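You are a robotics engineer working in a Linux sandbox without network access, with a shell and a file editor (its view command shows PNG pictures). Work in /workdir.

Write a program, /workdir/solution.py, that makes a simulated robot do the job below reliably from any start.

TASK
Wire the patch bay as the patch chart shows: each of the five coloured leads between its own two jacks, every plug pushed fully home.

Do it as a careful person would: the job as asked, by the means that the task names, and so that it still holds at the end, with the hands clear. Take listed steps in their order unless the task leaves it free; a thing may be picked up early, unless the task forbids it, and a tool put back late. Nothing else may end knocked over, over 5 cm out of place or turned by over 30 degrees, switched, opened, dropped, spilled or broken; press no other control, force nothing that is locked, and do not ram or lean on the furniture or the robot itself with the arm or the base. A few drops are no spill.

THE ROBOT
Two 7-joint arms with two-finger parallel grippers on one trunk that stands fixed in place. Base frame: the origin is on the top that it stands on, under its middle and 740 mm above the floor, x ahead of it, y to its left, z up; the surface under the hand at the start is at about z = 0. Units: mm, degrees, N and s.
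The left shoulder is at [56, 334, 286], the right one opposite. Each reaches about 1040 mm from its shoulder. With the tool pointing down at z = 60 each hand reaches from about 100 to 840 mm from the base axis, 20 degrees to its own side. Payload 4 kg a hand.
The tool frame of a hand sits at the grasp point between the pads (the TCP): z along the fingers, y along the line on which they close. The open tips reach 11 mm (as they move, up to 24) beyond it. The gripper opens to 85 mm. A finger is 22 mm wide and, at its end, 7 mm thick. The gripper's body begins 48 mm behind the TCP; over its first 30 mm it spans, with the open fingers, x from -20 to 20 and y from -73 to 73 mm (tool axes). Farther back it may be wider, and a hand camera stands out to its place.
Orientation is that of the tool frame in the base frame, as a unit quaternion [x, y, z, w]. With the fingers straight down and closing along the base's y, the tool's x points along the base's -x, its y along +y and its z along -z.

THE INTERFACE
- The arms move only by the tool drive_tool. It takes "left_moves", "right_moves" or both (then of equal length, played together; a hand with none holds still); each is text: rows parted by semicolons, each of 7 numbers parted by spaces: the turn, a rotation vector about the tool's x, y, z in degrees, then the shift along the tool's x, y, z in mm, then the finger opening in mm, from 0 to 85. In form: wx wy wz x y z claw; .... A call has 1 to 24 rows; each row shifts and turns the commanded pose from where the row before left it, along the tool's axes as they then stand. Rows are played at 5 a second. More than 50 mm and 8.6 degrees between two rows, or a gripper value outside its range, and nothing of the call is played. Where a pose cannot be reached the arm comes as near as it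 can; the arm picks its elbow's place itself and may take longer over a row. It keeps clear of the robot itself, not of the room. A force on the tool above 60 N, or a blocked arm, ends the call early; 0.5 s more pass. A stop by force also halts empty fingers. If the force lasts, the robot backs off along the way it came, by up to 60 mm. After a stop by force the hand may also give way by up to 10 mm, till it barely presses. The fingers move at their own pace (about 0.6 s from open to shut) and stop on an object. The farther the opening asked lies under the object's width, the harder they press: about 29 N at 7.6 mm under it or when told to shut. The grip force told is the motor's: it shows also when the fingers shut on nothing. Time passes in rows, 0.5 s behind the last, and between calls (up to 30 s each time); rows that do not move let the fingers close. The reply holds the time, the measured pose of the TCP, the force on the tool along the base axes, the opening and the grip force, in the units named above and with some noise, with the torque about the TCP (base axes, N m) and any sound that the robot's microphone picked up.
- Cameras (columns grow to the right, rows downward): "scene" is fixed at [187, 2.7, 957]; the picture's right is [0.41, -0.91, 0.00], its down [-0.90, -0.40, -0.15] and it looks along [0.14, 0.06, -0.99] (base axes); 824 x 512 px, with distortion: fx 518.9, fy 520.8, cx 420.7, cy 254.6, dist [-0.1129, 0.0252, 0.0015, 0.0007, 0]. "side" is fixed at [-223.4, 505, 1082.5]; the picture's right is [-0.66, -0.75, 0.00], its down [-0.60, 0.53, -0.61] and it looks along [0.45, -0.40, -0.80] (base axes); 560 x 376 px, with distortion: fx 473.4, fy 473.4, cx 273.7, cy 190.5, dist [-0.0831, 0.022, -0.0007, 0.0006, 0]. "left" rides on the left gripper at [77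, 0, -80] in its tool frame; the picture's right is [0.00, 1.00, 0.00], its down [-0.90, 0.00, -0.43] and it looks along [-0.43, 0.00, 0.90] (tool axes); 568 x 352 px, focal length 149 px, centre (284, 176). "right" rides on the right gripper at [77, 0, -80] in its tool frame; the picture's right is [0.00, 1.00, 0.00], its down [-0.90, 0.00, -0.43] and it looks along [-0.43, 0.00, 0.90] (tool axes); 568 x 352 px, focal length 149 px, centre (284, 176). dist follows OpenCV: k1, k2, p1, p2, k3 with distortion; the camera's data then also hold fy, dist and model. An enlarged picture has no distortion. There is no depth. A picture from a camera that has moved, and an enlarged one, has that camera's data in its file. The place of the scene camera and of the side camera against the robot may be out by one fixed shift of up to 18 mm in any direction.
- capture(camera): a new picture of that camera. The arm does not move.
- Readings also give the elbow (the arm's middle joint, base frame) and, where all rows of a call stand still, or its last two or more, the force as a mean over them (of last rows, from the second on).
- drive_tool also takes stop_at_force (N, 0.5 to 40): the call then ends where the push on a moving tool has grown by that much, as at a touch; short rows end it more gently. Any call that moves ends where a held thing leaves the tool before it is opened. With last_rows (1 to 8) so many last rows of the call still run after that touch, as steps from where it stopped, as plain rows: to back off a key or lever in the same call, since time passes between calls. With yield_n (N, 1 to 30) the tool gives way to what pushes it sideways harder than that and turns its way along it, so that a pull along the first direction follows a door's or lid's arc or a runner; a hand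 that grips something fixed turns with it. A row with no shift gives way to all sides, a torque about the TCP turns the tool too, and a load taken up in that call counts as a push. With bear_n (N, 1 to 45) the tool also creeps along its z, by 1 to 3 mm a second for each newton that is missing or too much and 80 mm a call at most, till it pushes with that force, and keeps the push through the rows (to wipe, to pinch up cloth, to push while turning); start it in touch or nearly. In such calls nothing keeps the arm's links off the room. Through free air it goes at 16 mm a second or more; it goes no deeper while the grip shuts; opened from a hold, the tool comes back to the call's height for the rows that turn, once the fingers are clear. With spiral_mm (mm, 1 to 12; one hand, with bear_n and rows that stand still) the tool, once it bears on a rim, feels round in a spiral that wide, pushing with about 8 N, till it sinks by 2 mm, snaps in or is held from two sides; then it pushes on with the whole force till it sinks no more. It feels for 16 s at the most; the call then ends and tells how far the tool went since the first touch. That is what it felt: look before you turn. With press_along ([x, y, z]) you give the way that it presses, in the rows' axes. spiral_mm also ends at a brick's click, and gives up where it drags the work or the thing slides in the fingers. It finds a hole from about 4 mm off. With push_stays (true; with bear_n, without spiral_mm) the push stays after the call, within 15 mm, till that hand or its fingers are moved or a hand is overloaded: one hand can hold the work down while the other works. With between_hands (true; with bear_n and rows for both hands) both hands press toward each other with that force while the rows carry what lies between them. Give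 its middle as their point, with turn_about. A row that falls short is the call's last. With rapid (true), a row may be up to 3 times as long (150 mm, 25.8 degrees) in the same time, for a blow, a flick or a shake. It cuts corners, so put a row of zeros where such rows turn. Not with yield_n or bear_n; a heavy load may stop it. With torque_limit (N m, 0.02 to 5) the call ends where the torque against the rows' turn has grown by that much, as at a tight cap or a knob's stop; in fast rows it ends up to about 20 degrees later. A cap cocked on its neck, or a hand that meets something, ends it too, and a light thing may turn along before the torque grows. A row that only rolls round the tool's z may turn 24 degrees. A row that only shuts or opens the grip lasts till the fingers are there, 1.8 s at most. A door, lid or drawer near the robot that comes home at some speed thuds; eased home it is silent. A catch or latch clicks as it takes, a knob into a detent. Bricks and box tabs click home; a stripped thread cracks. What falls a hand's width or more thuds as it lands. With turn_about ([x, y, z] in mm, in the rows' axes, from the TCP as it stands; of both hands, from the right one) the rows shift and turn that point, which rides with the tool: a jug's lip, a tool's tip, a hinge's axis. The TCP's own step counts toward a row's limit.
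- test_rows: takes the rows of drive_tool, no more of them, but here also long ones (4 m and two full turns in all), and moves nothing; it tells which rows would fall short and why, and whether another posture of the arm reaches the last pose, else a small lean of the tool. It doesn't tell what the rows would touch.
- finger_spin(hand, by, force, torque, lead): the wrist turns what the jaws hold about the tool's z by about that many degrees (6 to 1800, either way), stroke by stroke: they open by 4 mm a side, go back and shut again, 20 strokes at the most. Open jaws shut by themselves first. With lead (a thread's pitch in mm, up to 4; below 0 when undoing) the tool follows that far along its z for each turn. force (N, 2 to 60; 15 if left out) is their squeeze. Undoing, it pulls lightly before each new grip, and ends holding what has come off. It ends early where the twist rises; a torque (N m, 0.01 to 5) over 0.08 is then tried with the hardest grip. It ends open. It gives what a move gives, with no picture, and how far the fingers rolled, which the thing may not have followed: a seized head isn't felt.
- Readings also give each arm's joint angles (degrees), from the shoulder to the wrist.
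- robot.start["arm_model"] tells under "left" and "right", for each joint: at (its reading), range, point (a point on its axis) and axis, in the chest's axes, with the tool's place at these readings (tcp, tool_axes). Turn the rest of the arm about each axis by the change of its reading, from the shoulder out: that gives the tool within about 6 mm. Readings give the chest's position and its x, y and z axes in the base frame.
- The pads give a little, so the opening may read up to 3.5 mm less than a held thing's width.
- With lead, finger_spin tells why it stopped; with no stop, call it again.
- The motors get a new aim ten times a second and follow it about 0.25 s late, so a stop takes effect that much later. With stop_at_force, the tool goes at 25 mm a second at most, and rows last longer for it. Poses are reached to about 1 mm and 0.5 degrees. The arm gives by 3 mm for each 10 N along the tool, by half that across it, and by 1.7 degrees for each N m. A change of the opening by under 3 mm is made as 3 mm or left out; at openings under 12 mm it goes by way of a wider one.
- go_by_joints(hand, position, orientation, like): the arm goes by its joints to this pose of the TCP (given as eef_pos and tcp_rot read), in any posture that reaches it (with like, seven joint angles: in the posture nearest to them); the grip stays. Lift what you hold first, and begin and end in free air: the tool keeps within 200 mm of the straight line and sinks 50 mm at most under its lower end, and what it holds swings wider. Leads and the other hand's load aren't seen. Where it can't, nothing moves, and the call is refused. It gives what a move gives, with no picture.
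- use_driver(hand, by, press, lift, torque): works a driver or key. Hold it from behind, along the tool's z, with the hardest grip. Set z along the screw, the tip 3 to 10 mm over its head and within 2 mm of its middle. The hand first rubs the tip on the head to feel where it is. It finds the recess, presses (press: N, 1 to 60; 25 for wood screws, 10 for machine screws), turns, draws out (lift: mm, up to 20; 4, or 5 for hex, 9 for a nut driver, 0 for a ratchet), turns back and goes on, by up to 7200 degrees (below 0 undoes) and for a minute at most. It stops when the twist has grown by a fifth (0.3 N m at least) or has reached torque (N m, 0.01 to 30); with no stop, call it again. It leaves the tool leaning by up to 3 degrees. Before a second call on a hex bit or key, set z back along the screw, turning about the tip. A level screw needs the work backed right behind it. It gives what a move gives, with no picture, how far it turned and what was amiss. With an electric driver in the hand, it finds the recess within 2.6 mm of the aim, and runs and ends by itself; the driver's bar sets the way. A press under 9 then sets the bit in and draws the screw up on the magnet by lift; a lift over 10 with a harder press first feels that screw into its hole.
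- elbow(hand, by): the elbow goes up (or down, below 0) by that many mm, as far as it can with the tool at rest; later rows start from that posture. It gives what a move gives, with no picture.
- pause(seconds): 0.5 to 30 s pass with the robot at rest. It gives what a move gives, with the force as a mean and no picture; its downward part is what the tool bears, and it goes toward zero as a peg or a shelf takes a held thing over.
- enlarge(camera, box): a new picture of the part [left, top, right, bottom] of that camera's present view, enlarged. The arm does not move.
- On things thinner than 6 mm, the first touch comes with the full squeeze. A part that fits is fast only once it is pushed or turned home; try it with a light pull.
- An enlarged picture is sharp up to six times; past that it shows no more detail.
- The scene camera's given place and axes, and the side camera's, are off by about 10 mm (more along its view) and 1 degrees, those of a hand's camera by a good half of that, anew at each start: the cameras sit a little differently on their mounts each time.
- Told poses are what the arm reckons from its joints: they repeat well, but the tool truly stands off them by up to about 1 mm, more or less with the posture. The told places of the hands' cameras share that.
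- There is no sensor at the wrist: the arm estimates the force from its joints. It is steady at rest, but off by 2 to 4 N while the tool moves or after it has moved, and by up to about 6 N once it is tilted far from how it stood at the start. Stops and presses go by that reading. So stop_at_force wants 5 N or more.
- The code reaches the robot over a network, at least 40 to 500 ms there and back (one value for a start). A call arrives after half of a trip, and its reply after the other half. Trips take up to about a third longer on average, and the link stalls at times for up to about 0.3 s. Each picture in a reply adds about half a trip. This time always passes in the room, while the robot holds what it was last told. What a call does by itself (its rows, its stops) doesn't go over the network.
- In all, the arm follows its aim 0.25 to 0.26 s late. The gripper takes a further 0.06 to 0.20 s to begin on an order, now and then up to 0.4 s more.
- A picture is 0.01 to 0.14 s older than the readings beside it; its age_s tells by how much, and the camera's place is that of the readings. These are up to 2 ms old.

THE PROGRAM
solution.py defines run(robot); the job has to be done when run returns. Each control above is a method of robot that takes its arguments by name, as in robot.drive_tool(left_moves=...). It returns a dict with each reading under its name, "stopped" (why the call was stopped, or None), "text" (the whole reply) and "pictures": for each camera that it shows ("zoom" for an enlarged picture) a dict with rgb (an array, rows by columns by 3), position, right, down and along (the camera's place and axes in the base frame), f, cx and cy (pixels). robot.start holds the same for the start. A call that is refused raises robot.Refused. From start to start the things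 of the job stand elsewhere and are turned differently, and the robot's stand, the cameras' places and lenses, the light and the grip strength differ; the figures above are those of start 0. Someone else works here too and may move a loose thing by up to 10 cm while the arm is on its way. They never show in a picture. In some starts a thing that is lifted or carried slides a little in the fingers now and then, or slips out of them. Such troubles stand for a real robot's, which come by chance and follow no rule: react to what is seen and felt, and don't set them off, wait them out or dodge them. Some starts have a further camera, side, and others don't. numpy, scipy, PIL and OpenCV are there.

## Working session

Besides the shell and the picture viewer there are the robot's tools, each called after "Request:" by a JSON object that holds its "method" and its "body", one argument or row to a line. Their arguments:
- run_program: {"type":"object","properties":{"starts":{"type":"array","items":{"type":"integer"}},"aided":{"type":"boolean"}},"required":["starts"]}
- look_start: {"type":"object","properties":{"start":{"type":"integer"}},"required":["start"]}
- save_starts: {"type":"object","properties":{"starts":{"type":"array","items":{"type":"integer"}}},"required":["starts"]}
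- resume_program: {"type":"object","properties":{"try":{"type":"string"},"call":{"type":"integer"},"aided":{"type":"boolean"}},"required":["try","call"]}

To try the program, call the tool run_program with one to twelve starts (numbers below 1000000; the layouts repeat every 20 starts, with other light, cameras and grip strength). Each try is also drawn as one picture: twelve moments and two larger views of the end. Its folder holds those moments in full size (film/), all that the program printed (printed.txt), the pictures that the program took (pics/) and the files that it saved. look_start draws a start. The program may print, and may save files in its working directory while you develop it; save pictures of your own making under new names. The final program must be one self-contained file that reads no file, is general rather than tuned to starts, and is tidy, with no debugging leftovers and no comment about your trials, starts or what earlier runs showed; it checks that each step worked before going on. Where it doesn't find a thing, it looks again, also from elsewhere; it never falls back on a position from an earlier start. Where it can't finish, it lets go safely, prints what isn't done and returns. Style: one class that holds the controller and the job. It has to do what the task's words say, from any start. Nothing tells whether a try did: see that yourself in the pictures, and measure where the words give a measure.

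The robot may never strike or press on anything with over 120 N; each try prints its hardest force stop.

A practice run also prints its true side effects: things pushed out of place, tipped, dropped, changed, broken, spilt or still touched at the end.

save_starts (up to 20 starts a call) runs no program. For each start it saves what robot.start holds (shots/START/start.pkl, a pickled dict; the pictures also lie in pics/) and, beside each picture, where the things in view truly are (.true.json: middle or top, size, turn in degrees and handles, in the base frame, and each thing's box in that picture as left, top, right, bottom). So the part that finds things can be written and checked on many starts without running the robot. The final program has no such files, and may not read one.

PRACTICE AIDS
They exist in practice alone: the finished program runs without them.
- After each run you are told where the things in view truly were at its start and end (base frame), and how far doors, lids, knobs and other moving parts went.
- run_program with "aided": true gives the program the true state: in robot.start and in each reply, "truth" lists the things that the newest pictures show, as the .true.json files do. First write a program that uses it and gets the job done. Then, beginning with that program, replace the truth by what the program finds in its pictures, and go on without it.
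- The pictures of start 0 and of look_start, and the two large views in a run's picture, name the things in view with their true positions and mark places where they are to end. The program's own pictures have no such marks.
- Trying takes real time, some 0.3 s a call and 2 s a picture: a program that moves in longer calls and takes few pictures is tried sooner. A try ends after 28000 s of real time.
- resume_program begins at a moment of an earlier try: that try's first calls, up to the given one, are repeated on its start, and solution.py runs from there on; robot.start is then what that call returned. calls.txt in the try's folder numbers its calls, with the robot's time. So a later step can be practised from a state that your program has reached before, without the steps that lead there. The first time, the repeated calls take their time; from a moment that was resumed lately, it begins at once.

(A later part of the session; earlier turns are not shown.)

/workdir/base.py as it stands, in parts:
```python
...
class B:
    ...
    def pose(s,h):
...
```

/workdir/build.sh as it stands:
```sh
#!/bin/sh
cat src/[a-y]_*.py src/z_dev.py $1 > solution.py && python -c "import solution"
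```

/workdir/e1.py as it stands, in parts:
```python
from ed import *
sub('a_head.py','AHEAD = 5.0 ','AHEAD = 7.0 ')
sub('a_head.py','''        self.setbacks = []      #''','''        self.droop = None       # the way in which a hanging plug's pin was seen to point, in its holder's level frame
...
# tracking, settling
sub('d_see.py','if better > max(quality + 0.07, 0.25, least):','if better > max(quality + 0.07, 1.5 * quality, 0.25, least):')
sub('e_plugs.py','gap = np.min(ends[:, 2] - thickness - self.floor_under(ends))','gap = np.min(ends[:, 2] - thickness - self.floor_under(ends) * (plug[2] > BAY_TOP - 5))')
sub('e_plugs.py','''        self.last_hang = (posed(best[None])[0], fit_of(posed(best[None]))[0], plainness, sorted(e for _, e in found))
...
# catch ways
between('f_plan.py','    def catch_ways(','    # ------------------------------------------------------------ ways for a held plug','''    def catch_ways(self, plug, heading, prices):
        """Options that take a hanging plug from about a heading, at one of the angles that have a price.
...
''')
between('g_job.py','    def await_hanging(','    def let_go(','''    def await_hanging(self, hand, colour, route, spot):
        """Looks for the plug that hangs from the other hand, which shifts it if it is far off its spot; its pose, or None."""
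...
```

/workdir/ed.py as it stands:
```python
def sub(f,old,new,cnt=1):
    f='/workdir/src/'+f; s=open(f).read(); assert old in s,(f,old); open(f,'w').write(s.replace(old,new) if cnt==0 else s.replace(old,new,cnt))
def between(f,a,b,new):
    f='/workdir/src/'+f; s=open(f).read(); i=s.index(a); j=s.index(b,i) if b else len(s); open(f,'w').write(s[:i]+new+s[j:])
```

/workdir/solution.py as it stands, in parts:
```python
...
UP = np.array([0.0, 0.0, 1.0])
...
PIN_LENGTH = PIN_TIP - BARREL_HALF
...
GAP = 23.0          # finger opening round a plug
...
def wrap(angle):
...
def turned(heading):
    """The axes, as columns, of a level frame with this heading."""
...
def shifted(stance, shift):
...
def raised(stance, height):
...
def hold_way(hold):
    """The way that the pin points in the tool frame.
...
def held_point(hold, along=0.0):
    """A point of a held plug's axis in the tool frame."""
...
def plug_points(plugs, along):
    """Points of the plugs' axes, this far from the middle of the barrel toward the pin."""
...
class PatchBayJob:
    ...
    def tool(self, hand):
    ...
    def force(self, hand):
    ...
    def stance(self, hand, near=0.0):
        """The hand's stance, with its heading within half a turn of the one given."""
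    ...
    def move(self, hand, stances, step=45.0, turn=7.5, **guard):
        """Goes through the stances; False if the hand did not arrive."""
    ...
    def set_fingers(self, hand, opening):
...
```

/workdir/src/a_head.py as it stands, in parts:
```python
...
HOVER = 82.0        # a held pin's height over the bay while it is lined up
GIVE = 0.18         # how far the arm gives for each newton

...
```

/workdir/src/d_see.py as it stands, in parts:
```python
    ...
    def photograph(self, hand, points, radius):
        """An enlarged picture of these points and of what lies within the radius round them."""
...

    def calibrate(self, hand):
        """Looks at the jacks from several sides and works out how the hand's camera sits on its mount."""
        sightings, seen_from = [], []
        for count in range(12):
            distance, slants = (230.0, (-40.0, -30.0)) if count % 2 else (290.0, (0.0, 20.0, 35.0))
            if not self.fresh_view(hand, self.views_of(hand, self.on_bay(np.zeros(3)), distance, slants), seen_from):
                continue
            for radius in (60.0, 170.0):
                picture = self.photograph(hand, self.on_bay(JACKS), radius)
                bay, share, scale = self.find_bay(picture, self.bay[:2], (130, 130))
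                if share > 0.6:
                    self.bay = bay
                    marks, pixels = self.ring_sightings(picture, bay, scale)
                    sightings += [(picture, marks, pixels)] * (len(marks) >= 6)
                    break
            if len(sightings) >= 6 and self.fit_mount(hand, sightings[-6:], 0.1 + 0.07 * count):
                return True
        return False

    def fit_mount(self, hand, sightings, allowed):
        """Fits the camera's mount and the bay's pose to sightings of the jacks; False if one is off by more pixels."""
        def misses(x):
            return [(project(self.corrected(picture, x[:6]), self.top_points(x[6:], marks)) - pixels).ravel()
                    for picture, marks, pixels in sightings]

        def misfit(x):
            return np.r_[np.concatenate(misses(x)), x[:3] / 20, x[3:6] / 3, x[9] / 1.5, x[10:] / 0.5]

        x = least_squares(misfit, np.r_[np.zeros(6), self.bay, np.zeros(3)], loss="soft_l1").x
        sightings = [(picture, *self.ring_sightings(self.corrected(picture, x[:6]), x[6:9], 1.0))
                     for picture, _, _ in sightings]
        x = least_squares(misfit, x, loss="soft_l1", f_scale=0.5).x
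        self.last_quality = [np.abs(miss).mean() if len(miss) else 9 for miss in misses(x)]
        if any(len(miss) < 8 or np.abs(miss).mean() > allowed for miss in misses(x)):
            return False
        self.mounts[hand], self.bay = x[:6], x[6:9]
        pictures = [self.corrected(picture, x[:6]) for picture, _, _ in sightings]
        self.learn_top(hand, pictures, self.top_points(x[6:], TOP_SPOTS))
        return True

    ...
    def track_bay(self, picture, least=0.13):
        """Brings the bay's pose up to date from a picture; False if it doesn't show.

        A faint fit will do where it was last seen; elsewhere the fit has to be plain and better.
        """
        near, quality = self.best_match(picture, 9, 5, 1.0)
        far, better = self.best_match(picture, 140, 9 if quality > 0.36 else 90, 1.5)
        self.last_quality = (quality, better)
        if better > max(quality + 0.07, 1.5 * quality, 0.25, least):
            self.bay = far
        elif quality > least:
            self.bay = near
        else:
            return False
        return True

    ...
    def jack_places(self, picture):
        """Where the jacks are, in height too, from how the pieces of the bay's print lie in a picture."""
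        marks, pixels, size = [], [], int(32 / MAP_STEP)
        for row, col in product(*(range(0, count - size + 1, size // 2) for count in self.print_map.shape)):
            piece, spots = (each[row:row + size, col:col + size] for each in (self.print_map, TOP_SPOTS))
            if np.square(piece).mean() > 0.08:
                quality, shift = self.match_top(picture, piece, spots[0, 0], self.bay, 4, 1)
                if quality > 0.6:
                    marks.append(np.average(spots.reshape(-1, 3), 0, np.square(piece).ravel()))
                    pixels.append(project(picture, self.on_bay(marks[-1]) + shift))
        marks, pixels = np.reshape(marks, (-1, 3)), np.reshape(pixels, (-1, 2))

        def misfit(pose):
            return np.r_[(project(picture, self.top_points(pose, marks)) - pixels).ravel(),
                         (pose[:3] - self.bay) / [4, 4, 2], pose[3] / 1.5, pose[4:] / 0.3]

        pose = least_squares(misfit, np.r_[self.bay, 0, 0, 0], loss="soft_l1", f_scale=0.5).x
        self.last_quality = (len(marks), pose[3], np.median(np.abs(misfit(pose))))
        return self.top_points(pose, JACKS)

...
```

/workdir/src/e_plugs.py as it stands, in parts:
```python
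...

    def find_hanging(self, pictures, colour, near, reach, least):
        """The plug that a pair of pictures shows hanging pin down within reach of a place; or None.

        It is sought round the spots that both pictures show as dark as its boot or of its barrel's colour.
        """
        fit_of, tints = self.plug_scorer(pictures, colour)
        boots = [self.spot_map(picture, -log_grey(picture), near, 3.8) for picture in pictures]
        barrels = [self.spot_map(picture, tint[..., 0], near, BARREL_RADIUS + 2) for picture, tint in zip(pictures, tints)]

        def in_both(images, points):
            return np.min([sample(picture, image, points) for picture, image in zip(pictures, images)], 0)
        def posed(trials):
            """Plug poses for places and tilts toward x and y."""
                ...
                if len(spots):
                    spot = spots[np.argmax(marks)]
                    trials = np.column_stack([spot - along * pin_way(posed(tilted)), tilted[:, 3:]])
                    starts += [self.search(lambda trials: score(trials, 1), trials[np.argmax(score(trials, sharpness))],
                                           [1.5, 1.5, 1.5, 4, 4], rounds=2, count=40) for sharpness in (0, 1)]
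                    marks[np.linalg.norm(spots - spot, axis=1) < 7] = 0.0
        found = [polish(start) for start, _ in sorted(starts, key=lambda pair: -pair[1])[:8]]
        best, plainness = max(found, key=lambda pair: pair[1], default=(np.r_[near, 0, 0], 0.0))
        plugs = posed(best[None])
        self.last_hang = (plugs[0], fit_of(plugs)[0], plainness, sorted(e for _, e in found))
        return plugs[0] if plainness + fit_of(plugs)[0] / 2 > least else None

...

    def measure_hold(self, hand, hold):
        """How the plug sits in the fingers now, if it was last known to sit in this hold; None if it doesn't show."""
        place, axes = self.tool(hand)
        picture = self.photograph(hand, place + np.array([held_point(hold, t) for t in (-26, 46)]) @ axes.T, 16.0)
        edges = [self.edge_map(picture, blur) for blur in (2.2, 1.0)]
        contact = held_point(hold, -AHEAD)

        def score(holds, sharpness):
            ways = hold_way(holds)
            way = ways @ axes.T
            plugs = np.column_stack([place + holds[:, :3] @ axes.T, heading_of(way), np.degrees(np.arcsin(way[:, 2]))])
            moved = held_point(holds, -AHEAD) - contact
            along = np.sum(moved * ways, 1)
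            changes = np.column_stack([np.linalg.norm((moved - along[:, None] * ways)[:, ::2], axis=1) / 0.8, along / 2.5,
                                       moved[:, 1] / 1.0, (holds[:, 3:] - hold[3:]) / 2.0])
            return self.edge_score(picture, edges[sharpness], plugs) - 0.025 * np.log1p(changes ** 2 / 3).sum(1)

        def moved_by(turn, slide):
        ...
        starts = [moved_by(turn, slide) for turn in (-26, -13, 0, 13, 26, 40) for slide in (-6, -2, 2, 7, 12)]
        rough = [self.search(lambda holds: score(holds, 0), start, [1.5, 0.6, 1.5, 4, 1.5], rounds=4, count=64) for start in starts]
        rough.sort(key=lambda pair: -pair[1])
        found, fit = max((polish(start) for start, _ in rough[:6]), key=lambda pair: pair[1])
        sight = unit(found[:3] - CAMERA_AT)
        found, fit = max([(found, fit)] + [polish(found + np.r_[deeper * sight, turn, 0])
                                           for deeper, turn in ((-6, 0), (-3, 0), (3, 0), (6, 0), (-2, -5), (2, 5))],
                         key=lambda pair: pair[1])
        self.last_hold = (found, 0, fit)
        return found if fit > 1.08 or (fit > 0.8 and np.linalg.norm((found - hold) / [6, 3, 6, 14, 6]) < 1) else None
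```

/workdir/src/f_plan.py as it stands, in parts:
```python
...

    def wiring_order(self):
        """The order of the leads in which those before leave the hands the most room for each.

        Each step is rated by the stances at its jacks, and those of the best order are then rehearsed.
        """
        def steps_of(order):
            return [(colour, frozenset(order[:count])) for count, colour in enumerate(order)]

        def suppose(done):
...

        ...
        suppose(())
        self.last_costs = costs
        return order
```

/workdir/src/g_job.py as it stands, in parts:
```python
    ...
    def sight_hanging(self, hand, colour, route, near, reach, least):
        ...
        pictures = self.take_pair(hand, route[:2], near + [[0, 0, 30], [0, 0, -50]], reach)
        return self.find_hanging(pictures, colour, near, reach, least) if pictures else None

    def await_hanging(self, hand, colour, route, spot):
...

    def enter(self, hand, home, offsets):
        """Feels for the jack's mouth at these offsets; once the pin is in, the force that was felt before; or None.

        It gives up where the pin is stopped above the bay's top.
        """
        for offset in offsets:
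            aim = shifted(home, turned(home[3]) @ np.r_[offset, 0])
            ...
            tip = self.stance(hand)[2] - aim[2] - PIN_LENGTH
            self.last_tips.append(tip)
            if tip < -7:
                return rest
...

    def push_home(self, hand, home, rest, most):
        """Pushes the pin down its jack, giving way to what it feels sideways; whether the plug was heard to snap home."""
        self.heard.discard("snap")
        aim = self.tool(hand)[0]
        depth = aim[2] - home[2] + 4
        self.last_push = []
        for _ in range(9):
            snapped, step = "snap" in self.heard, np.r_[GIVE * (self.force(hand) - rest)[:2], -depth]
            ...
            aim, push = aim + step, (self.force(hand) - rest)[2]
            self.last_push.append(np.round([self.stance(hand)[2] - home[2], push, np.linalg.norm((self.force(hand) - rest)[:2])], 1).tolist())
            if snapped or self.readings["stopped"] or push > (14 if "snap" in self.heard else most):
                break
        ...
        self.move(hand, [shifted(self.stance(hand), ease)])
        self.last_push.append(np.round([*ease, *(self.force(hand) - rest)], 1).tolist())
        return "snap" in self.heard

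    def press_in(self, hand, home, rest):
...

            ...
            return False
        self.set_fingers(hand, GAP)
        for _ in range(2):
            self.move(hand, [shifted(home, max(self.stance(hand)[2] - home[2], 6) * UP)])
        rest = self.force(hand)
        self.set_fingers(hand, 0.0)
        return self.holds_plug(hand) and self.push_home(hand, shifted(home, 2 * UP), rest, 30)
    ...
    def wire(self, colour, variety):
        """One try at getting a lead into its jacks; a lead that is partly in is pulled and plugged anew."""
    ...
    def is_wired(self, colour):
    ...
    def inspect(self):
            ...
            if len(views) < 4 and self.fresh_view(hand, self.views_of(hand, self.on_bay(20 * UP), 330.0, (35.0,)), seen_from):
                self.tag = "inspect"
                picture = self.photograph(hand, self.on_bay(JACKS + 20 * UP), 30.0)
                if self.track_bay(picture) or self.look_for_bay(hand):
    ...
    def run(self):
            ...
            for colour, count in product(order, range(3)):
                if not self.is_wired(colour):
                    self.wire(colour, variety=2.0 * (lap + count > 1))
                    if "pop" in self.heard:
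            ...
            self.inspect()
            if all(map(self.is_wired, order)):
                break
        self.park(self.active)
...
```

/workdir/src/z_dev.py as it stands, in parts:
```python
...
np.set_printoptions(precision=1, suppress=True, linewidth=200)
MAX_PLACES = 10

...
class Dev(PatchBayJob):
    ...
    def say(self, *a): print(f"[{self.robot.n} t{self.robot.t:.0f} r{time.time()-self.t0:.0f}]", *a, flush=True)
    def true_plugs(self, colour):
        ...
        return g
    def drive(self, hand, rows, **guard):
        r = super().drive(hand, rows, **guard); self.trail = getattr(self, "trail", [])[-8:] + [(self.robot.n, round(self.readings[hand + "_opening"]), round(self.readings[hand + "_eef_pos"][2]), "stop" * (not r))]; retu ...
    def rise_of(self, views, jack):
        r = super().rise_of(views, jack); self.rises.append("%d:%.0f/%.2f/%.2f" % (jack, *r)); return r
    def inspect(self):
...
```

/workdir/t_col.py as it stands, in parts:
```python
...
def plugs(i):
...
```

```bash
cd /workdir && cat > e2.py <<'E'
from ed import *
sub('g_job.py','''        self.set_fingers(hand, GAP)
        for _ in range(2):
            self.move(hand, [shifted(home, max(self.stance(hand)[2] - home[2], 6) * UP)])
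''','''        self.set_fingers(hand, GAP)
        higher = raised(self.stance(hand), home[2] + 6)
        for _ in range(2):      # the first move only takes up what the arm had given
            self.move(hand, [higher])
''')
sub('g_job.py','''            self.last_tips.append(tip)
''','')
sub('g_job.py','''        self.last_push = []
''','')
sub('g_job.py','''            self.last_push.append(np.round([self.stance(hand)[2] - home[2], push, np.linalg.norm((self.force(hand) - rest)[:2])], 1).tolist())
''','')
sub('g_job.py','''        self.last_push.append(np.round([*ease, *(self.force(hand) - rest)], 1).tolist())
''','')
sub('g_job.py','''                self.tag = "inspect"
''','')
sub('f_plan.py','''        self.last_costs = costs
''','')
sub('d_see.py','''        self.last_quality = [np.abs(miss).mean() if len(miss) else 9 for miss in misses(x)]
''','')
sub('d_see.py','''        self.last_quality = (quality, better)
''','')
sub('d_see.py','''        self.last_quality = (len(marks), pose[3], np.median(np.abs(misfit(pose))))
''','')
sub('e_plugs.py','''        self.last_hold = (found, 0, fit)
''','')
sub('e_plugs.py','''        plugs = posed(best[None])
        self.last_hang = (plugs[0], fit_of(plugs)[0], plainness, sorted(e for _, e in found))
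        return plugs[0] if plainness + fit_of(plugs)[0] / 2 > least else None''','''        plugs = posed(best[None])
        return plugs[0], plainness + fit_of(plugs)[0] / 2''')
sub('e_plugs.py','''    def find_hanging(self, pictures, colour, near, reach, least):
        """The plug that a pair of pictures shows hanging pin down within reach of a place; or None.
''','''    def find_hanging(self, pictures, colour, near, reach):
        """The pose within reach of a place in which a pair of pictures best shows a plug hanging pin down; and how plainly.
''')
sub('g_job.py','''        return self.find_hanging(pictures, colour, near, reach, least) if pictures else None
''','''        plug, plainness = self.find_hanging(pictures, colour, near, reach) if pictures else (None, 0.0)
        return plug if plainness > least else None
''')
s=open('src/z_dev.py').read()
def rep(name,new):
    global s
    a=s.index('    def '+name+'(');b=s.index('\n    def ',a+5)+1
    s=s[:a]+new+s[b:]
rep('calibrate','''    def calibrate(self, hand):
        ok = super().calibrate(hand); self.say("calib", hand, ok, np.round(self.mounts.get(hand, 0), 2).tolist(), self.bay); return ok
    def best_match(self, *a):
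        r = super().best_match(*a); self.last_quality = [*getattr(self, "last_quality", [0])[-1:], r[1]]; return r
    def search(self, *a, **k):
        r = super().search(*a, **k); self.found = getattr(self, "found", [])[-11:] + [r]; return r
''')
rep('find_hanging','''    def find_hanging(self, pictures, colour, near, reach):
        p, plain = super().find_hanging(pictures, colour, near, reach); tr = ""
        for q in self.pics[-2:]: q["tag"] = ("hang", colour, near, reach)
        for t in self.true_plugs(colour):
            d = plug_points(p, (10,))[0] - t["centre"]
            if t["centre"][2] < 400: tr = ("true tilt", t.get("tilt"), "err", d @ turned(self.stance(self.active)[3]))
        self.say("  hang", "NONE" * bool(plain < (1.65 if reach > 50 else 1.85)), "off", (p[:3] - near) @ turned(self.stance(self.active)[3]), "tilt %.0f@%.0f plain %.2f" % (p[4] + 90, wrap(p[3] - self.stance(self.active)[3]), plain), *tr); return p, plain
''')
rep('drive','''    def drive(self, hand, rows, **guard):
        r = super().drive(hand, rows, **guard); self.trail = getattr(self, "trail", [])[-8:] + [(self.robot.n, round(self.readings[hand + "_opening"]), round(self.readings[hand + "_eef_pos"][2]), "stop" * (not r))]
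        self.steps = getattr(self, "steps", [])[-30:] + [(self.stance(hand)[2], self.force(hand), guard)]; return r
''')
rep('measure_hold','''    def measure_hold(self, hand, hold):
        self.tag = ("hold", self.colour, hold); r = super().measure_hold(hand, hold); h, fit = max(self.found, key=lambda e: e[1])
        place, axes = self.tool(hand); tr = ""
        for t in self.true_plugs(self.colour):
            c = (np.array(t["centre"]) - place) @ axes
            if np.linalg.norm(c) < 60: tr = ("true", t.get("tilt"), "dcentre", held_point(h, 10) - c)
        self.hold_text = (round(hold[3]), h - hold, "%.2f" % fit, "tilt %.1f" % np.degrees(np.arccos(-(axes @ hold_way(h))[2])), *tr)
        if r is None or fit < 1.15 or abs(h[3] - hold[3]) > 10: self.say("  HOLD", "NONE" * (r is None), *self.hold_text)
        return r
''')
rep('enter','''    def enter(self, hand, home, offsets):
        self.steps = []; r = super().enter(hand, home, offsets); tips = np.array([z - home[2] - PIN_LENGTH for z, _, guard in self.steps if guard])
        if r is None: self.tag = "stuck"; self.photograph(hand, home[:3] - 25 * UP, 45.0)
        if r is None or len(tips) > 1: self.say("  ENTER", "MISSED" if r is None else "", tips, *self.line_text)
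        return r
''')
rep('push_home','''    def push_home(self, hand, home, rest, most):
        self.steps = []; r = super().push_home(hand, home, rest, most)
        steps = [[round(float(x), 1) for x in (z - home[2], (f - rest)[2], np.linalg.norm((f - rest)[:2]))] for z, f, _ in self.steps]
        if not r: self.tag = "stuck"; self.photograph(hand, home[:3] - 25 * UP, 45.0)
        self.say(("  push" if most < 25 else "  REPUSHED") if r else "  PUSH FAILED", steps, *getattr(self, "line_text", ())[:1], "head %.0f" % wrap(home[3] - self.bay[2]), *getattr(self, "hold_text", ())); return r
''')
rep('wiring_order','''    def wiring_order(self):
        r = super().wiring_order(); self.say("order", " ".join(c[0] for c in r)); return r
''')
s=s.replace('MAX_PLACES = 10','MAX_PLACES = 11')
open('src/z_dev.py','w').write(s)
E
PYTHONPATH=. python e2.py && ./build.sh && python -c "import solution" && grep -n "last_\|self.tag" src/[a-y]_*.py; cat build.sh; python -m pyflakes solution.py 2>&1 | head
```

```text
#!/bin/sh
cat src/[a-y]_*.py src/z_dev.py $1 > solution.py && python -c "import solution"
python3.13: No module named pyflakes
```

```bash
cd /workdir && cat > e3.py <<'E'
from ed import *
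sub('a_head.py','GIVE = 0.18 ','PATIENCE = 7000.0   # seconds after which no further try at a lead is begun\nGIVE = 0.18 ')
sub('g_job.py','''                if not self.is_wired(colour):
                    self.wire(''','''                if not self.is_wired(colour) and self.readings["t"] < PATIENCE:
                    self.wire(''')
sub('g_job.py','''            if all(map(self.is_wired, order)):
''','''            if all(map(self.is_wired, order)) or self.readings["t"] > PATIENCE:
''')
E
PYTHONPATH=. python e3.py && ./build.sh
```

```text
(no output)
```

Request:
{"method": "run_program", "body": {
  "starts": [106,110,101,108,116,117,105,107,109,111,112,114],
  "aided": true
}}

```text
start 106: the program ran to its end; ended at 1356 s after 395 calls; force stops 0; side effects: none; picture: runs/047_start106/film.png
truly, at the start (base frame, mm): red patch lead middle [358.0, 310.0, 3.0]; red plug middle [243.0, 353.0, 7.0], turned -101.0 degrees; red plug middle [236.0, 314.0, 7.0], turned -101.0 degrees; yellow patch lead middle [229.0, -5.0, 3.0]; yellow plug middle [108.0, -23.0, 7.0], turned -72.0 degrees; yellow plug middle [121.0, -61.0, 7.0], turned -72.0 degrees; blue patch lead middle [351.0, -140.0, 3.0]; blue plug middle [230.0, -128.0, 7.0], turned -86.0 degrees; blue plug middle [233.0, -168.0, 7.0], turned -86.0 degrees; green patch lead middle [403.0, 100.0, 3.0]; green plug middle [408.0, -22.0, 7.0], turned 12.0 degrees; green plug middle [447.0, -13.0, 7.0], turned 12.0 degrees; white patch lead middle [247.0, 179.0, 3.0]; white plug middle [129.0, 146.0, 7.0], turned -65.0 degrees; white plug middle [146.0, 110.0, 7.0], turned -65.0 degrees; patch chart middle [587.0, 138.0, 133.0], turned -88.0 degrees
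truly, at the end (base frame, mm): red patch lead middle [256.0, 68.0, 118.0]; red plug middle [286.0, -22.0, 60.0], turned -23.0 degrees; red plug middle [330.0, 135.0, 60.0], turned 147.0 degrees; yellow patch lead middle [329.0, 35.0, 127.0]; yellow plug middle [282.0, 134.0, 60.0], turned 169.0 degrees; yellow plug middle [335.0, -60.0, 60.0], turned 172.0 degrees; blue patch lead middle [263.0, 32.0, 116.0]; blue plug middle [332.0, 57.0, 60.0], turned 41.0 degrees; blue plug middle [283.0, 95.0, 60.0], turned 147.0 degrees; green patch lead middle [284.0, 86.0, 109.0]; green plug middle [284.0, 56.0, 60.0], turned -127.0 degrees; green plug middle [333.0, 18.0, 60.0], turned 41.0 degrees; white patch lead middle [263.0, 51.0, 125.0]; white plug middle [287.0, -61.0, 60.0], turned 19.0 degrees; white plug middle [331.0, 96.0, 60.0], turned 138.0 degrees
 r2318]  show right first right {'r': (11, 15, 65, ''), 'l': (1, 105, 45, '')} cost 2.8 heads 15/132 z 245 slant -45 swing 
[250 t878 r2353]   hang  off [27.   8.8  0.9] tilt 9@-55 plain 2.34 true tilt 9 err [0.3 2.  0. ]
[254 t892 r2378]   hang  off [-0.1 -0.2  0. ] tilt 9@-35 plain 2.11 true tilt 9 err [-0.6  1.8  0. ]
[256 t906 r2389]   caught angle 45.0 head 152 [ -5.2 -37.4]
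[267 t930 r2454]   push [[0.3, 12.0, 1.7], [-0.0, 16.0, 2.1], [0.5, 8.3, 2.0]] 11 head 15 65 [-0.5 -1.1  0.5 -0.2  0.3] 1.38 tilt 0.6 true 1 dcentre [ 1.4 -1.3  2.1]
[278 t962 r2524]   push [[0.2, 11.5, 1.8], [0.1, 16.3, 2.8], [0.2, 7.3, 2.0]] 1 head 105 45 [-0.3 -0.1  0.3 -0.4  0.1] 1.61 tilt 0.5 true 0 dcentre [-0.2 -0.3 -0.4]
[280 t972 r2533] WIRE yellow
[280 t972 r2536]  pick left cost 1.7 angle 55.0 roll 0.0 head -76 
[313 t1060 r2739]   WORK FREE True (array([ 18.3, -63. ]), np.True_) calls 22 [  76.3 -265.1  426.9]
[315 t1060 r2752]   HOLD  55 [-0.5  0.1  0.1 23.2  0.6] 1.41 tilt 112.4 true 114 dcentre [ 0.1 -0.   1.8]
[315 t1060 r2752]   LIFT [-0.6  0.1 23.9 78.2  0.6] [  43.3  -42.1  479.9 -163.3    0.    34.2] None [2.1, -1.0, -1.5] 14.1
[318 t1080 r2778]  show left first left {'l': (6, 165, 45, 'anew'), 'r': (5, 45, 45, '')} cost 6.7 heads 165/47 z 245 slant -45 swing 
[325 t1096 r2805]   hang  off [ 24.7 -21.9  23.5] tilt 8@83 plain 2.88 true tilt 8 err [-1.5  2.  -1.4]
[329 t1111 r2850]   hang  off [-0.7 -0.4  0.1] tilt 8@43 plain 2.98 true tilt 8 err [-0.5  2.2 -1.3]
[331 t1129 r2865]   caught angle 45.0 head 47 [  5.5 -38.6]
[334 t1134 r2878]   HAND OVER
[339 t1164 r2937]  show right first right {'r': (5, 15, 45, ''), 'l': (6, 165, 45, '')} cost 0.7 heads 15/159 z 245 slant -45  
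[346 t1179 r2968]   hang  off [ -3.2 -22.5  44.4] tilt 10@-159 plain 3.08 true tilt 9 err [-0.8  2.9  0.5]
[350 t1191 r2994]   hang  off [ 0.7 -0.8  0.2] tilt 9@-157 plain 2.97 true tilt 9 err [-0.1  2.1  0.7]
[352 t1206 r3009]   caught angle 45.0 head 160 [ -3.4 -54.1]
[363 t1225 r3056]   push [[-1.0, 11.6, 4.5], [-1.0, 15.5, 3.3], [-0.9, 5.7, 3.7]] 5 head 15 45 [-0.4 -0.2  0.   0.2  0.3] 1.33 tilt 0.5 true 0 dcentre [ 1.3 -1.2  2.1]
[374 t1264 r3124]   push [[-0.4, 16.5, 1.8], [-0.4, 6.4, 2.6]] 6 head 165 45 [ 0.2 -0.9  1.1  0.4  0.8] 1.57 tilt 1.1 true 0 dcentre [-0.1 -1.5 -0.1]
[392 t1332 r3198] inspect 3:0/1.74/1.74 8:0/1.42/1.42 7:0/1.49/1.49 2:1/1.61/1.61 0:1/1.71/1.71 10:0/1.70/1.70 11:0/1.95/1.95 1:0/1.45/1.45 5:1/2.02/2.02 6:1/1.77/1.77   
[395 t1356 r3214] END seated 10 places 5

start 110: the program ran to its end; ended at 1560 s after 517 calls; force stops 0; side effects: none; picture: runs/047_start110/film.png
truly, at the start (base frame, mm): red patch lead middle [408.0, 343.0, 3.0]; red plug middle [287.0, 359.0, 7.0], turned -88.0 degrees; red plug middle [288.0, 319.0, 7.0], turned -88.0 degrees; yellow patch lead middle [273.0, -88.0, 3.0]; yellow plug middle [152.0, -74.0, 7.0], turned -87.0 degrees; yellow plug middle [154.0, -114.0, 7.0], turned -87.0 degrees; blue patch lead middle [324.0, -189.0, 3.0]; blue plug middle [203.0, -182.0, 7.0], turned -84.0 degrees; blue plug middle [207.0, -222.0, 7.0], turned -84.0 degrees; green patch lead middle [431.0, 74.0, 3.0]; green plug middle [411.0, -47.0, 7.0], turned 0.0 degrees; green plug middle [451.0, -47.0, 7.0], turned 0.0 degrees; white patch lead middle [427.0, 240.0, 3.0]; white plug middle [324.0, 264.0, 7.0], turned -94.0 degrees; white plug middle [320.0, 224.0, 7.0], turned -94.0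 degrees; patch chart middle [573.0, 102.0, 133.0], turned -90.0 degrees
truly, at the end (base frame, mm): red patch lead middle [228.0, 20.0, 92.0]; red plug middle [248.0, -74.0, 61.0], turned -8.0 degrees; red plug middle [301.0, 81.0, 62.0], turned 150.0 degrees; yellow patch lead middle [152.0, -157.0, 22.0]; yellow plug middle [140.0, -130.0, 7.0], turned -72.0 degrees; yellow plug middle [-14.0, -163.0, 7.0], turned -69.0 degrees; blue patch lead middle [238.0, -12.0, 134.0]; blue plug middle [252.0, 43.0, 61.0], turned 149.0 degrees; blue plug middle [298.0, 3.0, 61.0], turned -34.0 degrees; green patch lead middle [314.0, 21.0, 82.0]; green plug middle [251.0, 4.0, 61.0], turned -132.0 degrees; green plug middle [297.0, -36.0, 61.0], turned 21.0 degrees; white patch lead middle [329.0, -48.0, 114.0]; white plug middle [300.0, 42.0, 61.0], turned 173.0 degrees; white plug middle [247.0, -113.0, 61.0], turned 20.0 degrees; patch bay middle [274.0, -16.0, 27.0], turned -92.0 degrees
ng
[370 t1163 r2908]   WORK FREE False (array([101. , -64.4]), np.True_) calls 9 [145.4 -91.6  52.3]
[370 t1163 r2908]   LIFT None [ 209.  -161.5  105.3 -118.6   -0.1   23.5] None [2.6, -0.8, -0.8] 0.0
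[377 t1178 r2930]   BAY [  9.9 -10.2   6.1] [0.1, 0.4] true [([300.0, -21.0, 27.0], -80.0)] [300.5 -20.6 -80.1]
[377 t1178 r2933] survey right [ 140. -140.]  y[185,-80,12,-9,-12] y[169,-269,9,-84,-5]
[392 t1221 r2976] inspect 3:0/2.00/2.00 8:0/1.92/1.92 7:1/1.88/1.88 2:0/1.67/1.67 0:2/1.79/1.54 10:0/1.36/1.36 1:0/1.83/1.83 11:0/2.05/2.05   
[392 t1221 r2976] WIRE yellow
[392 t1221 r2977]  pick right cost 2.3 angle 35.0 roll 0.0 head -84 swing
[419 t1291 r3063]   WORK FREE False (array([137., -67.]), np.False_) calls 15 [ 205.6 -100.3  143.8]
[419 t1291 r3063]   LIFT None [ 235.3 -239.3  196.8 -106.2    0.1   50.7] None [4.9, 0.3, -0.4] 0.0
[428 t1306 r3091] survey right [ 180. -257.]  y[176,-270,9,-59,-8] y[187,-71,10,-3,-10]
[428 t1306 r3091] WIRE yellow
[429 t1320 r3100]  pick right cost 1.6 angle 55.0 roll 0.0 head -3 
[448 t1357 r3165]   WORK FREE False (array([134.7, -67. ]), np.True_) calls 9 [176.3 -87.6  29.4]
[448 t1357 r3165]   LIFT None [ 231.9 -206.5   82.4 -108.    -0.4   23.4] None [1.4, 0.4, -0.1] 0.0
[455 t1373 r3181] survey right [187. -72.]  y[188,-81,11,-9,-11] y[176,-270,9,-59,-8]
[455 t1373 r3181] WIRE yellow
[455 t1373 r3184]  pick right cost 4.4 angle 45.0 roll 0.0 head -59 
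[461 t1387 r3194]   NOT SIGHTED [array([  51.4, -163.7,    9.6,  190. ,   -8.4]), array([ 241.1, -216.9,   11.3,  268.6,  -11.1])] None
[467 t1393 r3213] survey right [ 176. -270.]  y[110,-261,9,-88,-8] y[188,-81,10,-10,-9]
[484 t1457 r3263] inspect 3:0/1.99/1.99 8:1/2.00/2.00 7:0/1.92/1.92 2:0/1.80/1.80 0:2/1.78/1.64 10:0/1.88/1.88 1:1/1.89/1.89 11:0/2.03/2.03   
[484 t1457 r3263] WIRE yellow
[484 t1457 r3265]  pick right cost 5.0 angle 55.0 roll 0.0 head -88 swing
[509 t1528 r3363]   WORK FREE False (array([103.8, -67. ]), np.False_) calls 13 [ 244.8 -157.6  219.6]
[509 t1528 r3363]   LIFT None [ 170.5 -283.7  272.6 -115.2    0.2   26.4] stopped in row 1 (right hand): the force on the tool changed by as much as was asked; the commanded pose now lies on the row's line, as far along as the tool got [2.8, 2.8, -5.9] 13.7
[517 t1560 r3411]   BAY [-21.2   3.7  -9.3] [0.06, 0.36] true [([274.0, -16.0, 27.0], -92.0)] [272.9 -16.5 -91.7]
[517 t1560 r3413] survey right [ 154. -217.]  y[114,-120,8,-70,2] y[150,-273,7,-67,1]
DEV CAP
[517 t1560 r3413] END seated 8 places 12

start 101: the program ran to its end; ended at 1164 s after 375 calls; force stops 0; side effects: none; picture: runs/047_start101/film.png
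truly, at the start (base frame, mm): red patch lead middle [521.0, 441.0, 3.0]; red plug middle [476.0, 532.0, 7.0], turned -172.0 degrees; red plug middle [437.0, 526.0, 7.0], turned -172.0 degrees; yellow patch lead middle [305.0, 82.0, 3.0]; yellow plug middle [218.0, 167.0, 7.0], turned -125.0 degrees; yellow plug middle [195.0, 135.0, 7.0], turned -125.0 degrees; blue patch lead middle [218.0, 52.0, 3.0]; blue plug middle [122.0, 127.0, 7.0], turned -118.0 degrees; blue plug middle [103.0, 91.0, 7.0], turned -118.0 degrees; green patch lead middle [533.0, 132.0, 3.0]; green plug middle [428.0, 69.0, 7.0], turned -49.0 degrees; green plug middle [455.0, 39.0, 7.0], turned -49.0 degrees; white patch lead middle [545.0, 294.0, 3.0]; white plug middle [524.0, 414.0, 7.0], turned -161.0 degrees; white plug middle [486.0, 401.0, 7.0], turned -159.0 degrees; patch chart middle [574.0, -30.0, 133.0], turned -134.0 degrees
truly, at the end (base frame, mm): red patch lead middle [381.0, 270.0, 101.0]; red plug middle [457.0, 311.0, 60.0], turned 171.0 degrees; red plug middle [319.0, 224.0, 60.0], turned 178.0 degrees; yellow patch lead middle [335.0, 270.0, 103.0]; yellow plug middle [330.0, 164.0, 60.0], turned -21.0 degrees; yellow plug middle [420.0, 343.0, 60.0], turned 176.0 degrees; blue patch lead middle [394.0, 285.0, 177.0]; blue plug middle [395.0, 313.0, 60.0], turned -118.0 degrees; blue plug middle [406.0, 252.0, 61.0], turned 41.0 degrees; green patch lead middle [422.0, 244.0, 75.0]; green plug middle [370.0, 283.0, 60.0], turned -177.0 degrees; green plug middle [381.0, 222.0, 60.0], turned 10.0 degrees; white patch lead middle [340.0, 270.0, 91.0]; white plug middle [293.0, 194.0, 60.0], turned 170.0 degrees; white plug middle [431.0, 282.0, 60.0], turned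 -13.0 degrees
gle 45.0 roll 0.0 head -76 
[229 t785 r2120]  show right first right {'r': (2, 75, 45, ''), 'l': (7, -120, 45, '')} cost 3.1 heads 35/-104 z 245 slant -45 swing 
[236 t798 r2150]   hang  off [15.5 36.1 19. ] tilt 3@161 plain 2.46 true tilt 4 err [-0.4  1.1  1. ]
[240 t814 r2181]   hang  off [-0.9 -0.3 -0.4] tilt 3@159 plain 2.52 true tilt 4 err [-1.3  0.9  0.5]
[242 t831 r2196]   caught angle 45.0 head -104 [  0.7 -48.1]
[259 t858 r2279]   PUSH FAILED [[10.1, 20.6, 7.8], [7.5, 22.3, 7.9], [1.2, 16.2, 2.9], [-0.1, 18.7, 4.8], [-0.3, 21.5, 2.8], [-2.3, 22.2, 2.7], [-4.4, 25.1, 2.6], [-3.9, 8.0, 2.9]] 2 head 75 45 [ 0.5  0.3  1.3 -0.3 -0.5] 1.55 tilt 0.4 true 0 dcentre [0.  0.6 1.4]
[274 t876 r2343]   PUSH FAILED [[2.6, 8.2, 1.0], [2.5, 12.0, 2.5], [2.3, 15.2, 3.2], [0.7, 18.6, 4.8], [-0.3, 20.0, 1.8], [-2.4, 21.5, 0.4], [-4.6, 23.8, 2.2], [-6.1, 23.2, 4.3], [-6.7, 26.2, 1.7], [-6.0, 7.0, 0.7]] 2 head 75 45 [ 0.5  0.3  1.3 -0.3 -0.5] 1.55 tilt 0.4 true 0 dcentre [0.  0.6 1.4]
[288 t906 r2421]   push [[9.6, 19.2, 6.4], [1.2, 10.5, 1.6], [0.7, 13.5, 2.1], [0.4, 15.2, 2.8], [0.5, 4.7, 0.9]] 2 head 75 45 [-3.9  0.4 -3.4 -1.6 -0.8] 1.59 tilt 1.9 true 2 dcentre [-0.4  0.5  1. ]
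[298 t934 r2481]   push [[0.1, 15.8, 2.8], [0.2, 8.0, 1.7]] 7 head -120 45 [-0.   0.3 -0.4  0.5  0. ] 1.28 tilt 0.2 true 1 dcentre [-1.2 -0.3  0.1]
[300 t945 r2493] WIRE yellow
[300 t945 r2494]  pick left cost 1.0 angle 45.0 roll 0.0 head -84 swing
[315 t988 r2539]   LIFT [-2.5  0.  24.9 45.   0. ] [176.5 174.6 361.  144.8   0.2  44.8] None [-3.9, -0.1, -2.0] 13.6
[319 t1009 r2580]  show left first left {'l': (6, -135, 45, ''), 'r': (5, 60, 45, '')} cost 1.5 heads -135/61 z 245 slant -45 swing 
[327 t1025 r2613]   hang  off [ 15.3 -22.1   3.5] tilt 3@104 plain 3.01 true tilt 3 err [-0.7 -1.  -0.5]
[331 t1040 r2638]   hang  off [-0.3 -0.1 -0.2] tilt 3@81 plain 3.20 true tilt 3 err [-1.3 -0.8 -0.7]
[333 t1054 r2651]   caught angle 45.0 head 41 [  3.2 -44.6]
[344 t1074 r2701]   push [[-0.3, 12.8, 1.9], [-0.3, 16.8, 1.9], [-0.3, 7.1, 1.7]] 6 head -135 45 [ 0.4  0.2  1.3  0.5 -0.1] 1.36 tilt 0.4 true 1 dcentre [-1.6  0.2  0.2]
[355 t1104 r2750]   push [[0.4, 11.2, 1.6], [-0.7, 12.2, 1.2], [-0.7, 5.4, 1.3]] 5 head 60 45 [-0.4  0.4 -0.2  0.6 -0.2] 1.56 tilt 0.7 true 0 dcentre [0.1 0.4 0.7]
[373 t1153 r2816] inspect 11:1/2.09/2.09 1:0/1.66/1.66 0:0/1.61/1.61 10:0/1.58/1.58 8:1/1.66/1.66 3:0/2.17/2.17 2:2/1.77/1.68 7:2/1.33/1.29 6:0/1.65/1.65 5:2/2.29/2.25   
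[375 t1164 r2825] END seated 10 places 5

start 108: the program ran to its end; ended at 1350 s after 455 calls; force stops 0; side effects: none; picture: runs/047_start108/film.png
truly, at the start (base frame, mm): red patch lead middle [511.0, 418.0, 3.0]; red plug middle [462.0, 529.0, 7.0], turned -146.0 degrees; red plug middle [428.0, 507.0, 7.0], turned -146.0 degrees; yellow patch lead middle [268.0, 207.0, 3.0]; yellow plug middle [163.0, 269.0, 7.0], turned -111.0 degrees; yellow plug middle [148.0, 232.0, 7.0], turned -112.0 degrees; blue patch lead middle [191.0, 16.0, 3.0]; blue plug middle [138.0, 125.0, 7.0], turned -145.0 degrees; blue plug middle [106.0, 102.0, 7.0], turned -145.0 degrees; green patch lead middle [481.0, 166.0, 3.0]; green plug middle [382.0, 95.0, 7.0], turned -45.0 degrees; green plug middle [410.0, 67.0, 7.0], turned -45.0 degrees; white patch lead middle [418.0, 394.0, 4.0]; white plug middle [322.0, 430.0, 7.0], turned -126.0 degrees; white plug middle [299.0, 398.0, 7.0], turned -126.0 degrees; patch chart middle [527.0, -20.0, 133.0], turned -131.0 degrees
truly, at the end (base frame, mm): red patch lead middle [412.0, 219.0, 96.0]; red plug middle [470.0, 291.0, 60.0], turned -167.0 degrees; red plug middle [321.0, 224.0, 60.0], turned 46.0 degrees; yellow patch lead middle [402.0, 246.0, 116.0]; yellow plug middle [438.0, 328.0, 60.0], turned -73.0 degrees; yellow plug middle [324.0, 162.0, 60.0], turned 48.0 degrees; blue patch lead middle [354.0, 271.0, 103.0]; blue plug middle [412.0, 240.0, 60.0], turned -23.0 degrees; blue plug middle [409.0, 302.0, 60.0], turned 179.0 degrees; green patch lead middle [325.0, 236.0, 99.0]; green plug middle [382.0, 214.0, 60.0], turned -32.0 degrees; green plug middle [380.0, 276.0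, 60.0], turned -169.0 degrees; white patch lead middle [390.0, 192.0, 87.0]; white plug middle [292.0, 198.0, 60.0], turned 136.0 degrees; white plug middle [441.0, 266.0, 60.0], turned -174.0 degrees; patch chart middle [527.0, -20.0, 133.0], turned -131.0 degrees
.0 roll 0.0 head -62 swing
[352 t1049 r2703]   WORK FREE True (array([135.6, -37.3]), np.True_) calls 40 [383.1 -39.1 427.7]
[354 t1049 r2714]   HOLD  55 [ 3.1  1.2  4.8 -9.2  0.6] 1.09 tilt 45.9 true 85 dcentre [ 0.4  0.9 11.9]
[354 t1049 r2714]   LIFT [ 3.1  1.2 28.6 45.8  0.6] [  61.2   32.7  480.7 -155.9   -0.     0.1] None [1.3, 1.0, -2.5] 14.0
[358 t1073 r2752]  show right first right {'r': (5, 60, 45, ''), 'l': (6, -120, 45, '')} cost 1.5 heads 60/-122 z 245 slant -45 swing 
[365 t1086 r2796]   hang  off [33.3  9.7 -3.3] tilt 33@-159 plain 2.59 true tilt 33 err [ 0.7 -0.2  0.3]
[369 t1103 r2827]   hang  off [-1.  -0.1 -0.3] tilt 33@-158 plain 2.97 true tilt 33 err [-0.3 -0.4  0. ]
[371 t1119 r2842]   caught angle 45.0 head -122 [ -8.  -75.3]
[376 t1126 r2858]   HOLD  46 [-3.9  0.2 -4.6 38.7 -0.2] 1.22 tilt 38.7 true 40 dcentre [-0.9  0.8  1.3]
[376 t1126 r2858]   LINE UP FAILED 5 [ 380.6  247.8 -140.2] [0.1, 0.14] 46 [-3.9  0.2 -4.6 38.7 -0.2] 1.22 tilt 38.7 true 40 dcentre [-0.9  0.8  1.3] 13.6
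[376 t1126 r2858]   HAND OVER
[382 t1157 r2912]  show left first left {'l': (6, -135, 45, ''), 'r': (5, 60, 45, '')} cost 0.4 heads -135/43 z 245 slant -45  
[391 t1175 r2945]   hang  off [-11.2  12.2  16.2] tilt 20@-161 plain 2.76 true tilt 20 err [ 0.7 -0.7 -0.2]
[392 t1186 r2955]   CATCH FAILED [(383, 40, 400, ''), (386, 40, 367, ''), (388, 40, 367, ''), (390, 40, 367, ''), (392, 40, 367, '')]
[395 t1199 r2976]  show left first left {'l': (6, -105, 45, ''), 'r': (5, 60, 45, '')} cost 1.4 heads -105/43 z 165 slant -45  
[404 t1217 r3007]   hang  off [-15.2   4.4  17.1] tilt 20@-133 plain 2.78 true tilt 20 err [1.5 0.1 0.7]
[408 t1232 r3027]   hang  off [-1.3 -0.  -0.1] tilt 20@-131 plain 2.93 true tilt 20 err [0.3 0.1 0.6]
[410 t1245 r3037]   caught angle 35.0 head 23 [ -7.9 -48.9]
[420 t1261 r3078]   push [[0.2, 15.1, 1.6], [0.3, 8.5, 1.7]] 6 head -105 45 [-0.6  0.1  0.8  0.   0.7] 1.57 tilt 0.7 true 1 dcentre [-1.  -0.1  0.4]
[434 t1295 r3153]   ENTER  [-2.5 -0.4 -9.9] 5 [ 380.7  243.7 -138.9] [0.46, 0.46] 35 [-0.3  0.8  1.2  0.5  0.2] 1.28 tilt 0.6 true 1 dcentre [ 0.2  0.6 -0.2]
[437 t1300 r3165]   push [[-0.4, 11.1, 1.4], [-0.4, 14.1, 2.4], [-0.4, 6.7, 0.5]] 5 head 45 35 [-0.3  0.8  1.2  0.5  0.2] 1.28 tilt 0.6 true 1 dcentre [ 0.2  0.6 -0.2]
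[453 t1342 r3210] inspect 1:0/1.84/1.84 11:0/1.96/1.96 0:0/1.57/1.57 10:0/1.45/1.45 8:1/1.16/1.16 3:0/1.66/1.66 7:0/1.56/1.56 2:0/1.52/1.52 6:0/2.03/2.03 5:0/2.28/2.28   
[455 t1350 r3215] END seated 10 places 5

start 116: the program ran to its end; ended at 1739 s after 515 calls; force stops 0; side effects: none; picture: runs/047_start116/film.png
truly, at the start (base frame, mm): red patch lead middle [402.0, 354.0, 3.0]; red plug middle [280.0, 361.0, 7.0], turned -84.0 degrees; red plug middle [285.0, 321.0, 7.0], turned -84.0 degrees; yellow patch lead middle [233.0, -109.0, 3.0]; yellow plug middle [111.0, -107.0, 7.0], turned -81.0 degrees; yellow plug middle [117.0, -147.0, 7.0], turned -82.0 degrees; blue patch lead middle [416.0, -313.0, 3.0]; blue plug middle [328.0, -229.0, 7.0], turned -125.0 degrees; blue plug middle [306.0, -261.0, 7.0], turned -125.0 degrees; green patch lead middle [453.0, 53.0, 3.0]; green plug middle [388.0, -47.0, 7.0], turned -30.0 degrees; green plug middle [423.0, -67.0, 7.0], turned -30.0 degrees; white patch lead middle [426.0, 237.0, 3.0]; white plug middle [324.0, 282.0, 7.0], turned -83.0 degrees; white plug middle [329.0, 242.0, 7.0], turned -83.0 degrees; patch chart middle [585.0, 111.0, 133.0], turned -89.0 degrees
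truly, at the end (base frame, mm): red patch lead middle [227.0, 55.0, 108.0]; red plug middle [270.0, -29.0, 60.0], turned 5.0 degrees; red plug middle [291.0, 133.0, 60.0], turned 153.0 degrees; yellow patch lead middle [292.0, 42.0, 97.0]; yellow plug middle [243.0, 125.0, 60.0], turned 44.0 degrees; yellow plug middle [324.0, -59.0, 60.0], turned 80.0 degrees; blue patch lead middle [232.0, 36.0, 83.0]; blue plug middle [304.0, 56.0, 60.0], turned 51.0 degrees; blue plug middle [250.0, 87.0, 60.0], turned 177.0 degrees; green patch lead middle [265.0, -21.0, 99.0]; green plug middle [310.0, 18.0, 60.0], turned 125.0 degrees; green plug middle [257.0, 48.0, 60.0], turned -49.0 degrees; white patch lead middle [240.0, 11.0, 125.0]; white plug middle [297.0, 95.0, 60.0], turned 130.0 degrees; white plug middle [276.0, -67.0, 60.0], turned -131.0 degrees
 np.float64(1.8))] [-4.3, 30.4, 13.2, 112.6, -42.6, 75.2, -27.3] [324.3 -58.5  71. ]
[368 t1216 r3065]   LINE UP FAILED 6 [284.   33.5 -80.2] [0.32, 0.31] 45 [ 0.7 -0.4  0.5  0.2 -0.2] 1.39 tilt 0.1 true 1 dcentre [-0.5 -0.4  0.3] 13.6
[371 t1230 r3080] WIRE yellow
[371 t1230 r3080]   PULL 5
[371 t1230 r3082]  pick right cost -0.0 angle 45.0 roll 68.0 head 12 
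    !! call 376 heard: pop
[380 t1301 r3244]   LAID DOWN [273.6   4.5 205.2]
[380 t1301 r3244] WIRE yellow
[386 t1308 r3264] survey right [223. -39.]  y[243,17,10,74,-10]
[392 t1322 r3282] survey right [243.  17.]  y[242,17,11,75,-11] y[429,-121,9,-145,-6]
[392 t1322 r3283]  pick right cost 0.6 angle 45.0 roll 0.0 head -145 swing
[407 t1402 r3421]  show right first left {'l': (6, -90, 45, ''), 'r': (5, 15, 45, '')} cost 15.6 heads 11/-90 z 249 slant -45 swing 
[408 t1403 r3424]   CATCH FAILED [(403, 14, 330, ''), (404, 14, 480, ''), (404, 14, 480, ''), (407, 14, 542, ''), (408, 40, 399, '')]
[412 t1422 r3451]   LAID DOWN [272.1   8.4 205.6]
[430 t1477 r3502] inspect 2:0/1.86/1.86 7:1/1.34/1.34 8:0/1.72/1.72 3:0/2.12/2.12 0:0/1.80/1.80 10:0/1.82/1.82 1:0/2.18/2.18 11:0/1.89/1.89   
[430 t1477 r3502] WIRE yellow
[436 t1488 r3519] survey right [225. -40.]  y[228,1,10,19,-9] y[335,-58,9,164,-7]
[436 t1488 r3520]  pick right cost 1.5 angle 45.0 roll 0.0 head 164 
[448 t1529 r3578]   LIFT [-0.4  0.2 25.1 45.2 -0.4] [ 282.3 -321.   481.1   82.8   -0.1   -0.2] None [-0.6, -1.1, -3.4] 14.0
[451 t1545 r3593]  show right first right {'r': (6, -105, 45, ''), 'l': (5, 105, 45, '')} cost 4.6 heads -65/123 z 245 slant -45 swing 
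[458 t1557 r3615]   hang  off [-70.9 -12.4  16. ] tilt 42@78 plain 2.94 true tilt 42 err [-0.8  0.2  0.6]
[464 t1577 r3646]   hang  off [-0.2  0.7  0.5] tilt 42@77 plain 2.80 true tilt 42 err [-1.4  0.9  0. ]
[468 t1589 r3668]   hang  off [ 1.1 -0.1 -0. ] tilt 42@76 plain 3.03 true tilt 42 err [-0.2  0.8  0. ]
[470 t1602 r3679]   caught angle 45.0 head 143 [  7.9 -35.9]
[480 t1622 r3729]   push [[0.2, 14.2, 3.9], [0.2, 7.4, 2.4]] 6 head -105 45 [ 0.3 -0.6  0.1  1.4  0.1] 1.56 tilt 1.4 true 1 dcentre [ 0.5 -1.   1.1]
[493 t1662 r3800]   push [[-0.2, 11.6, 2.2], [-0.2, 15.8, 1.2], [-0.2, 7.8, 1.5]] 5 head 120 45 [ 2.4 -0.5  9.2 -3.4  0.7] 1.35 tilt 3.6 true 4 dcentre [-0.3 -0.2  0.4]
[511 t1729 r3860] inspect 2:0/1.76/1.76 7:0/1.61/1.61 8:0/1.41/1.41 3:0/1.78/1.78 0:0/2.15/2.15 10:0/1.80/1.80 1:0/1.97/1.97 11:0/1.50/1.50 6:0/2.16/2.16 5:0/1.95/1.95   
[514 t1739 r3865] END seated 10 places 8

start 117: the program ran to its end; ended at 1502 s after 464 calls; force stops 0; side effects: none; picture: runs/047_start117/film.png
truly, at the start (base frame, mm): red patch lead middle [386.0, 382.0, 3.0]; red plug middle [264.0, 387.0, 7.0], turned -83.0 degrees; red plug middle [269.0, 347.0, 7.0], turned -83.0 degrees; yellow patch lead middle [212.0, 72.0, 3.0]; yellow plug middle [100.0, 22.0, 7.0], turned -59.0 degrees; yellow plug middle [124.0, -11.0, 7.0], turned -56.0 degrees; blue patch lead middle [274.0, -134.0, 3.0]; blue plug middle [154.0, -155.0, 7.0], turned -71.0 degrees; blue plug middle [168.0, -192.0, 7.0], turned -71.0 degrees; green patch lead middle [359.0, 103.0, 3.0]; green plug middle [370.0, -18.0, 7.0], turned 15.0 degrees; green plug middle [409.0, -8.0, 7.0], turned 15.0 degrees; white patch lead middle [202.0, 137.0, 4.0]; white plug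 middle [87.0, 179.0, 7.0], turned -101.0 degrees; white plug middle [79.0, 139.0, 7.0], turned -100.0 degrees; patch chart middle [543.0, 148.0, 133.0], turned -89.0 degrees
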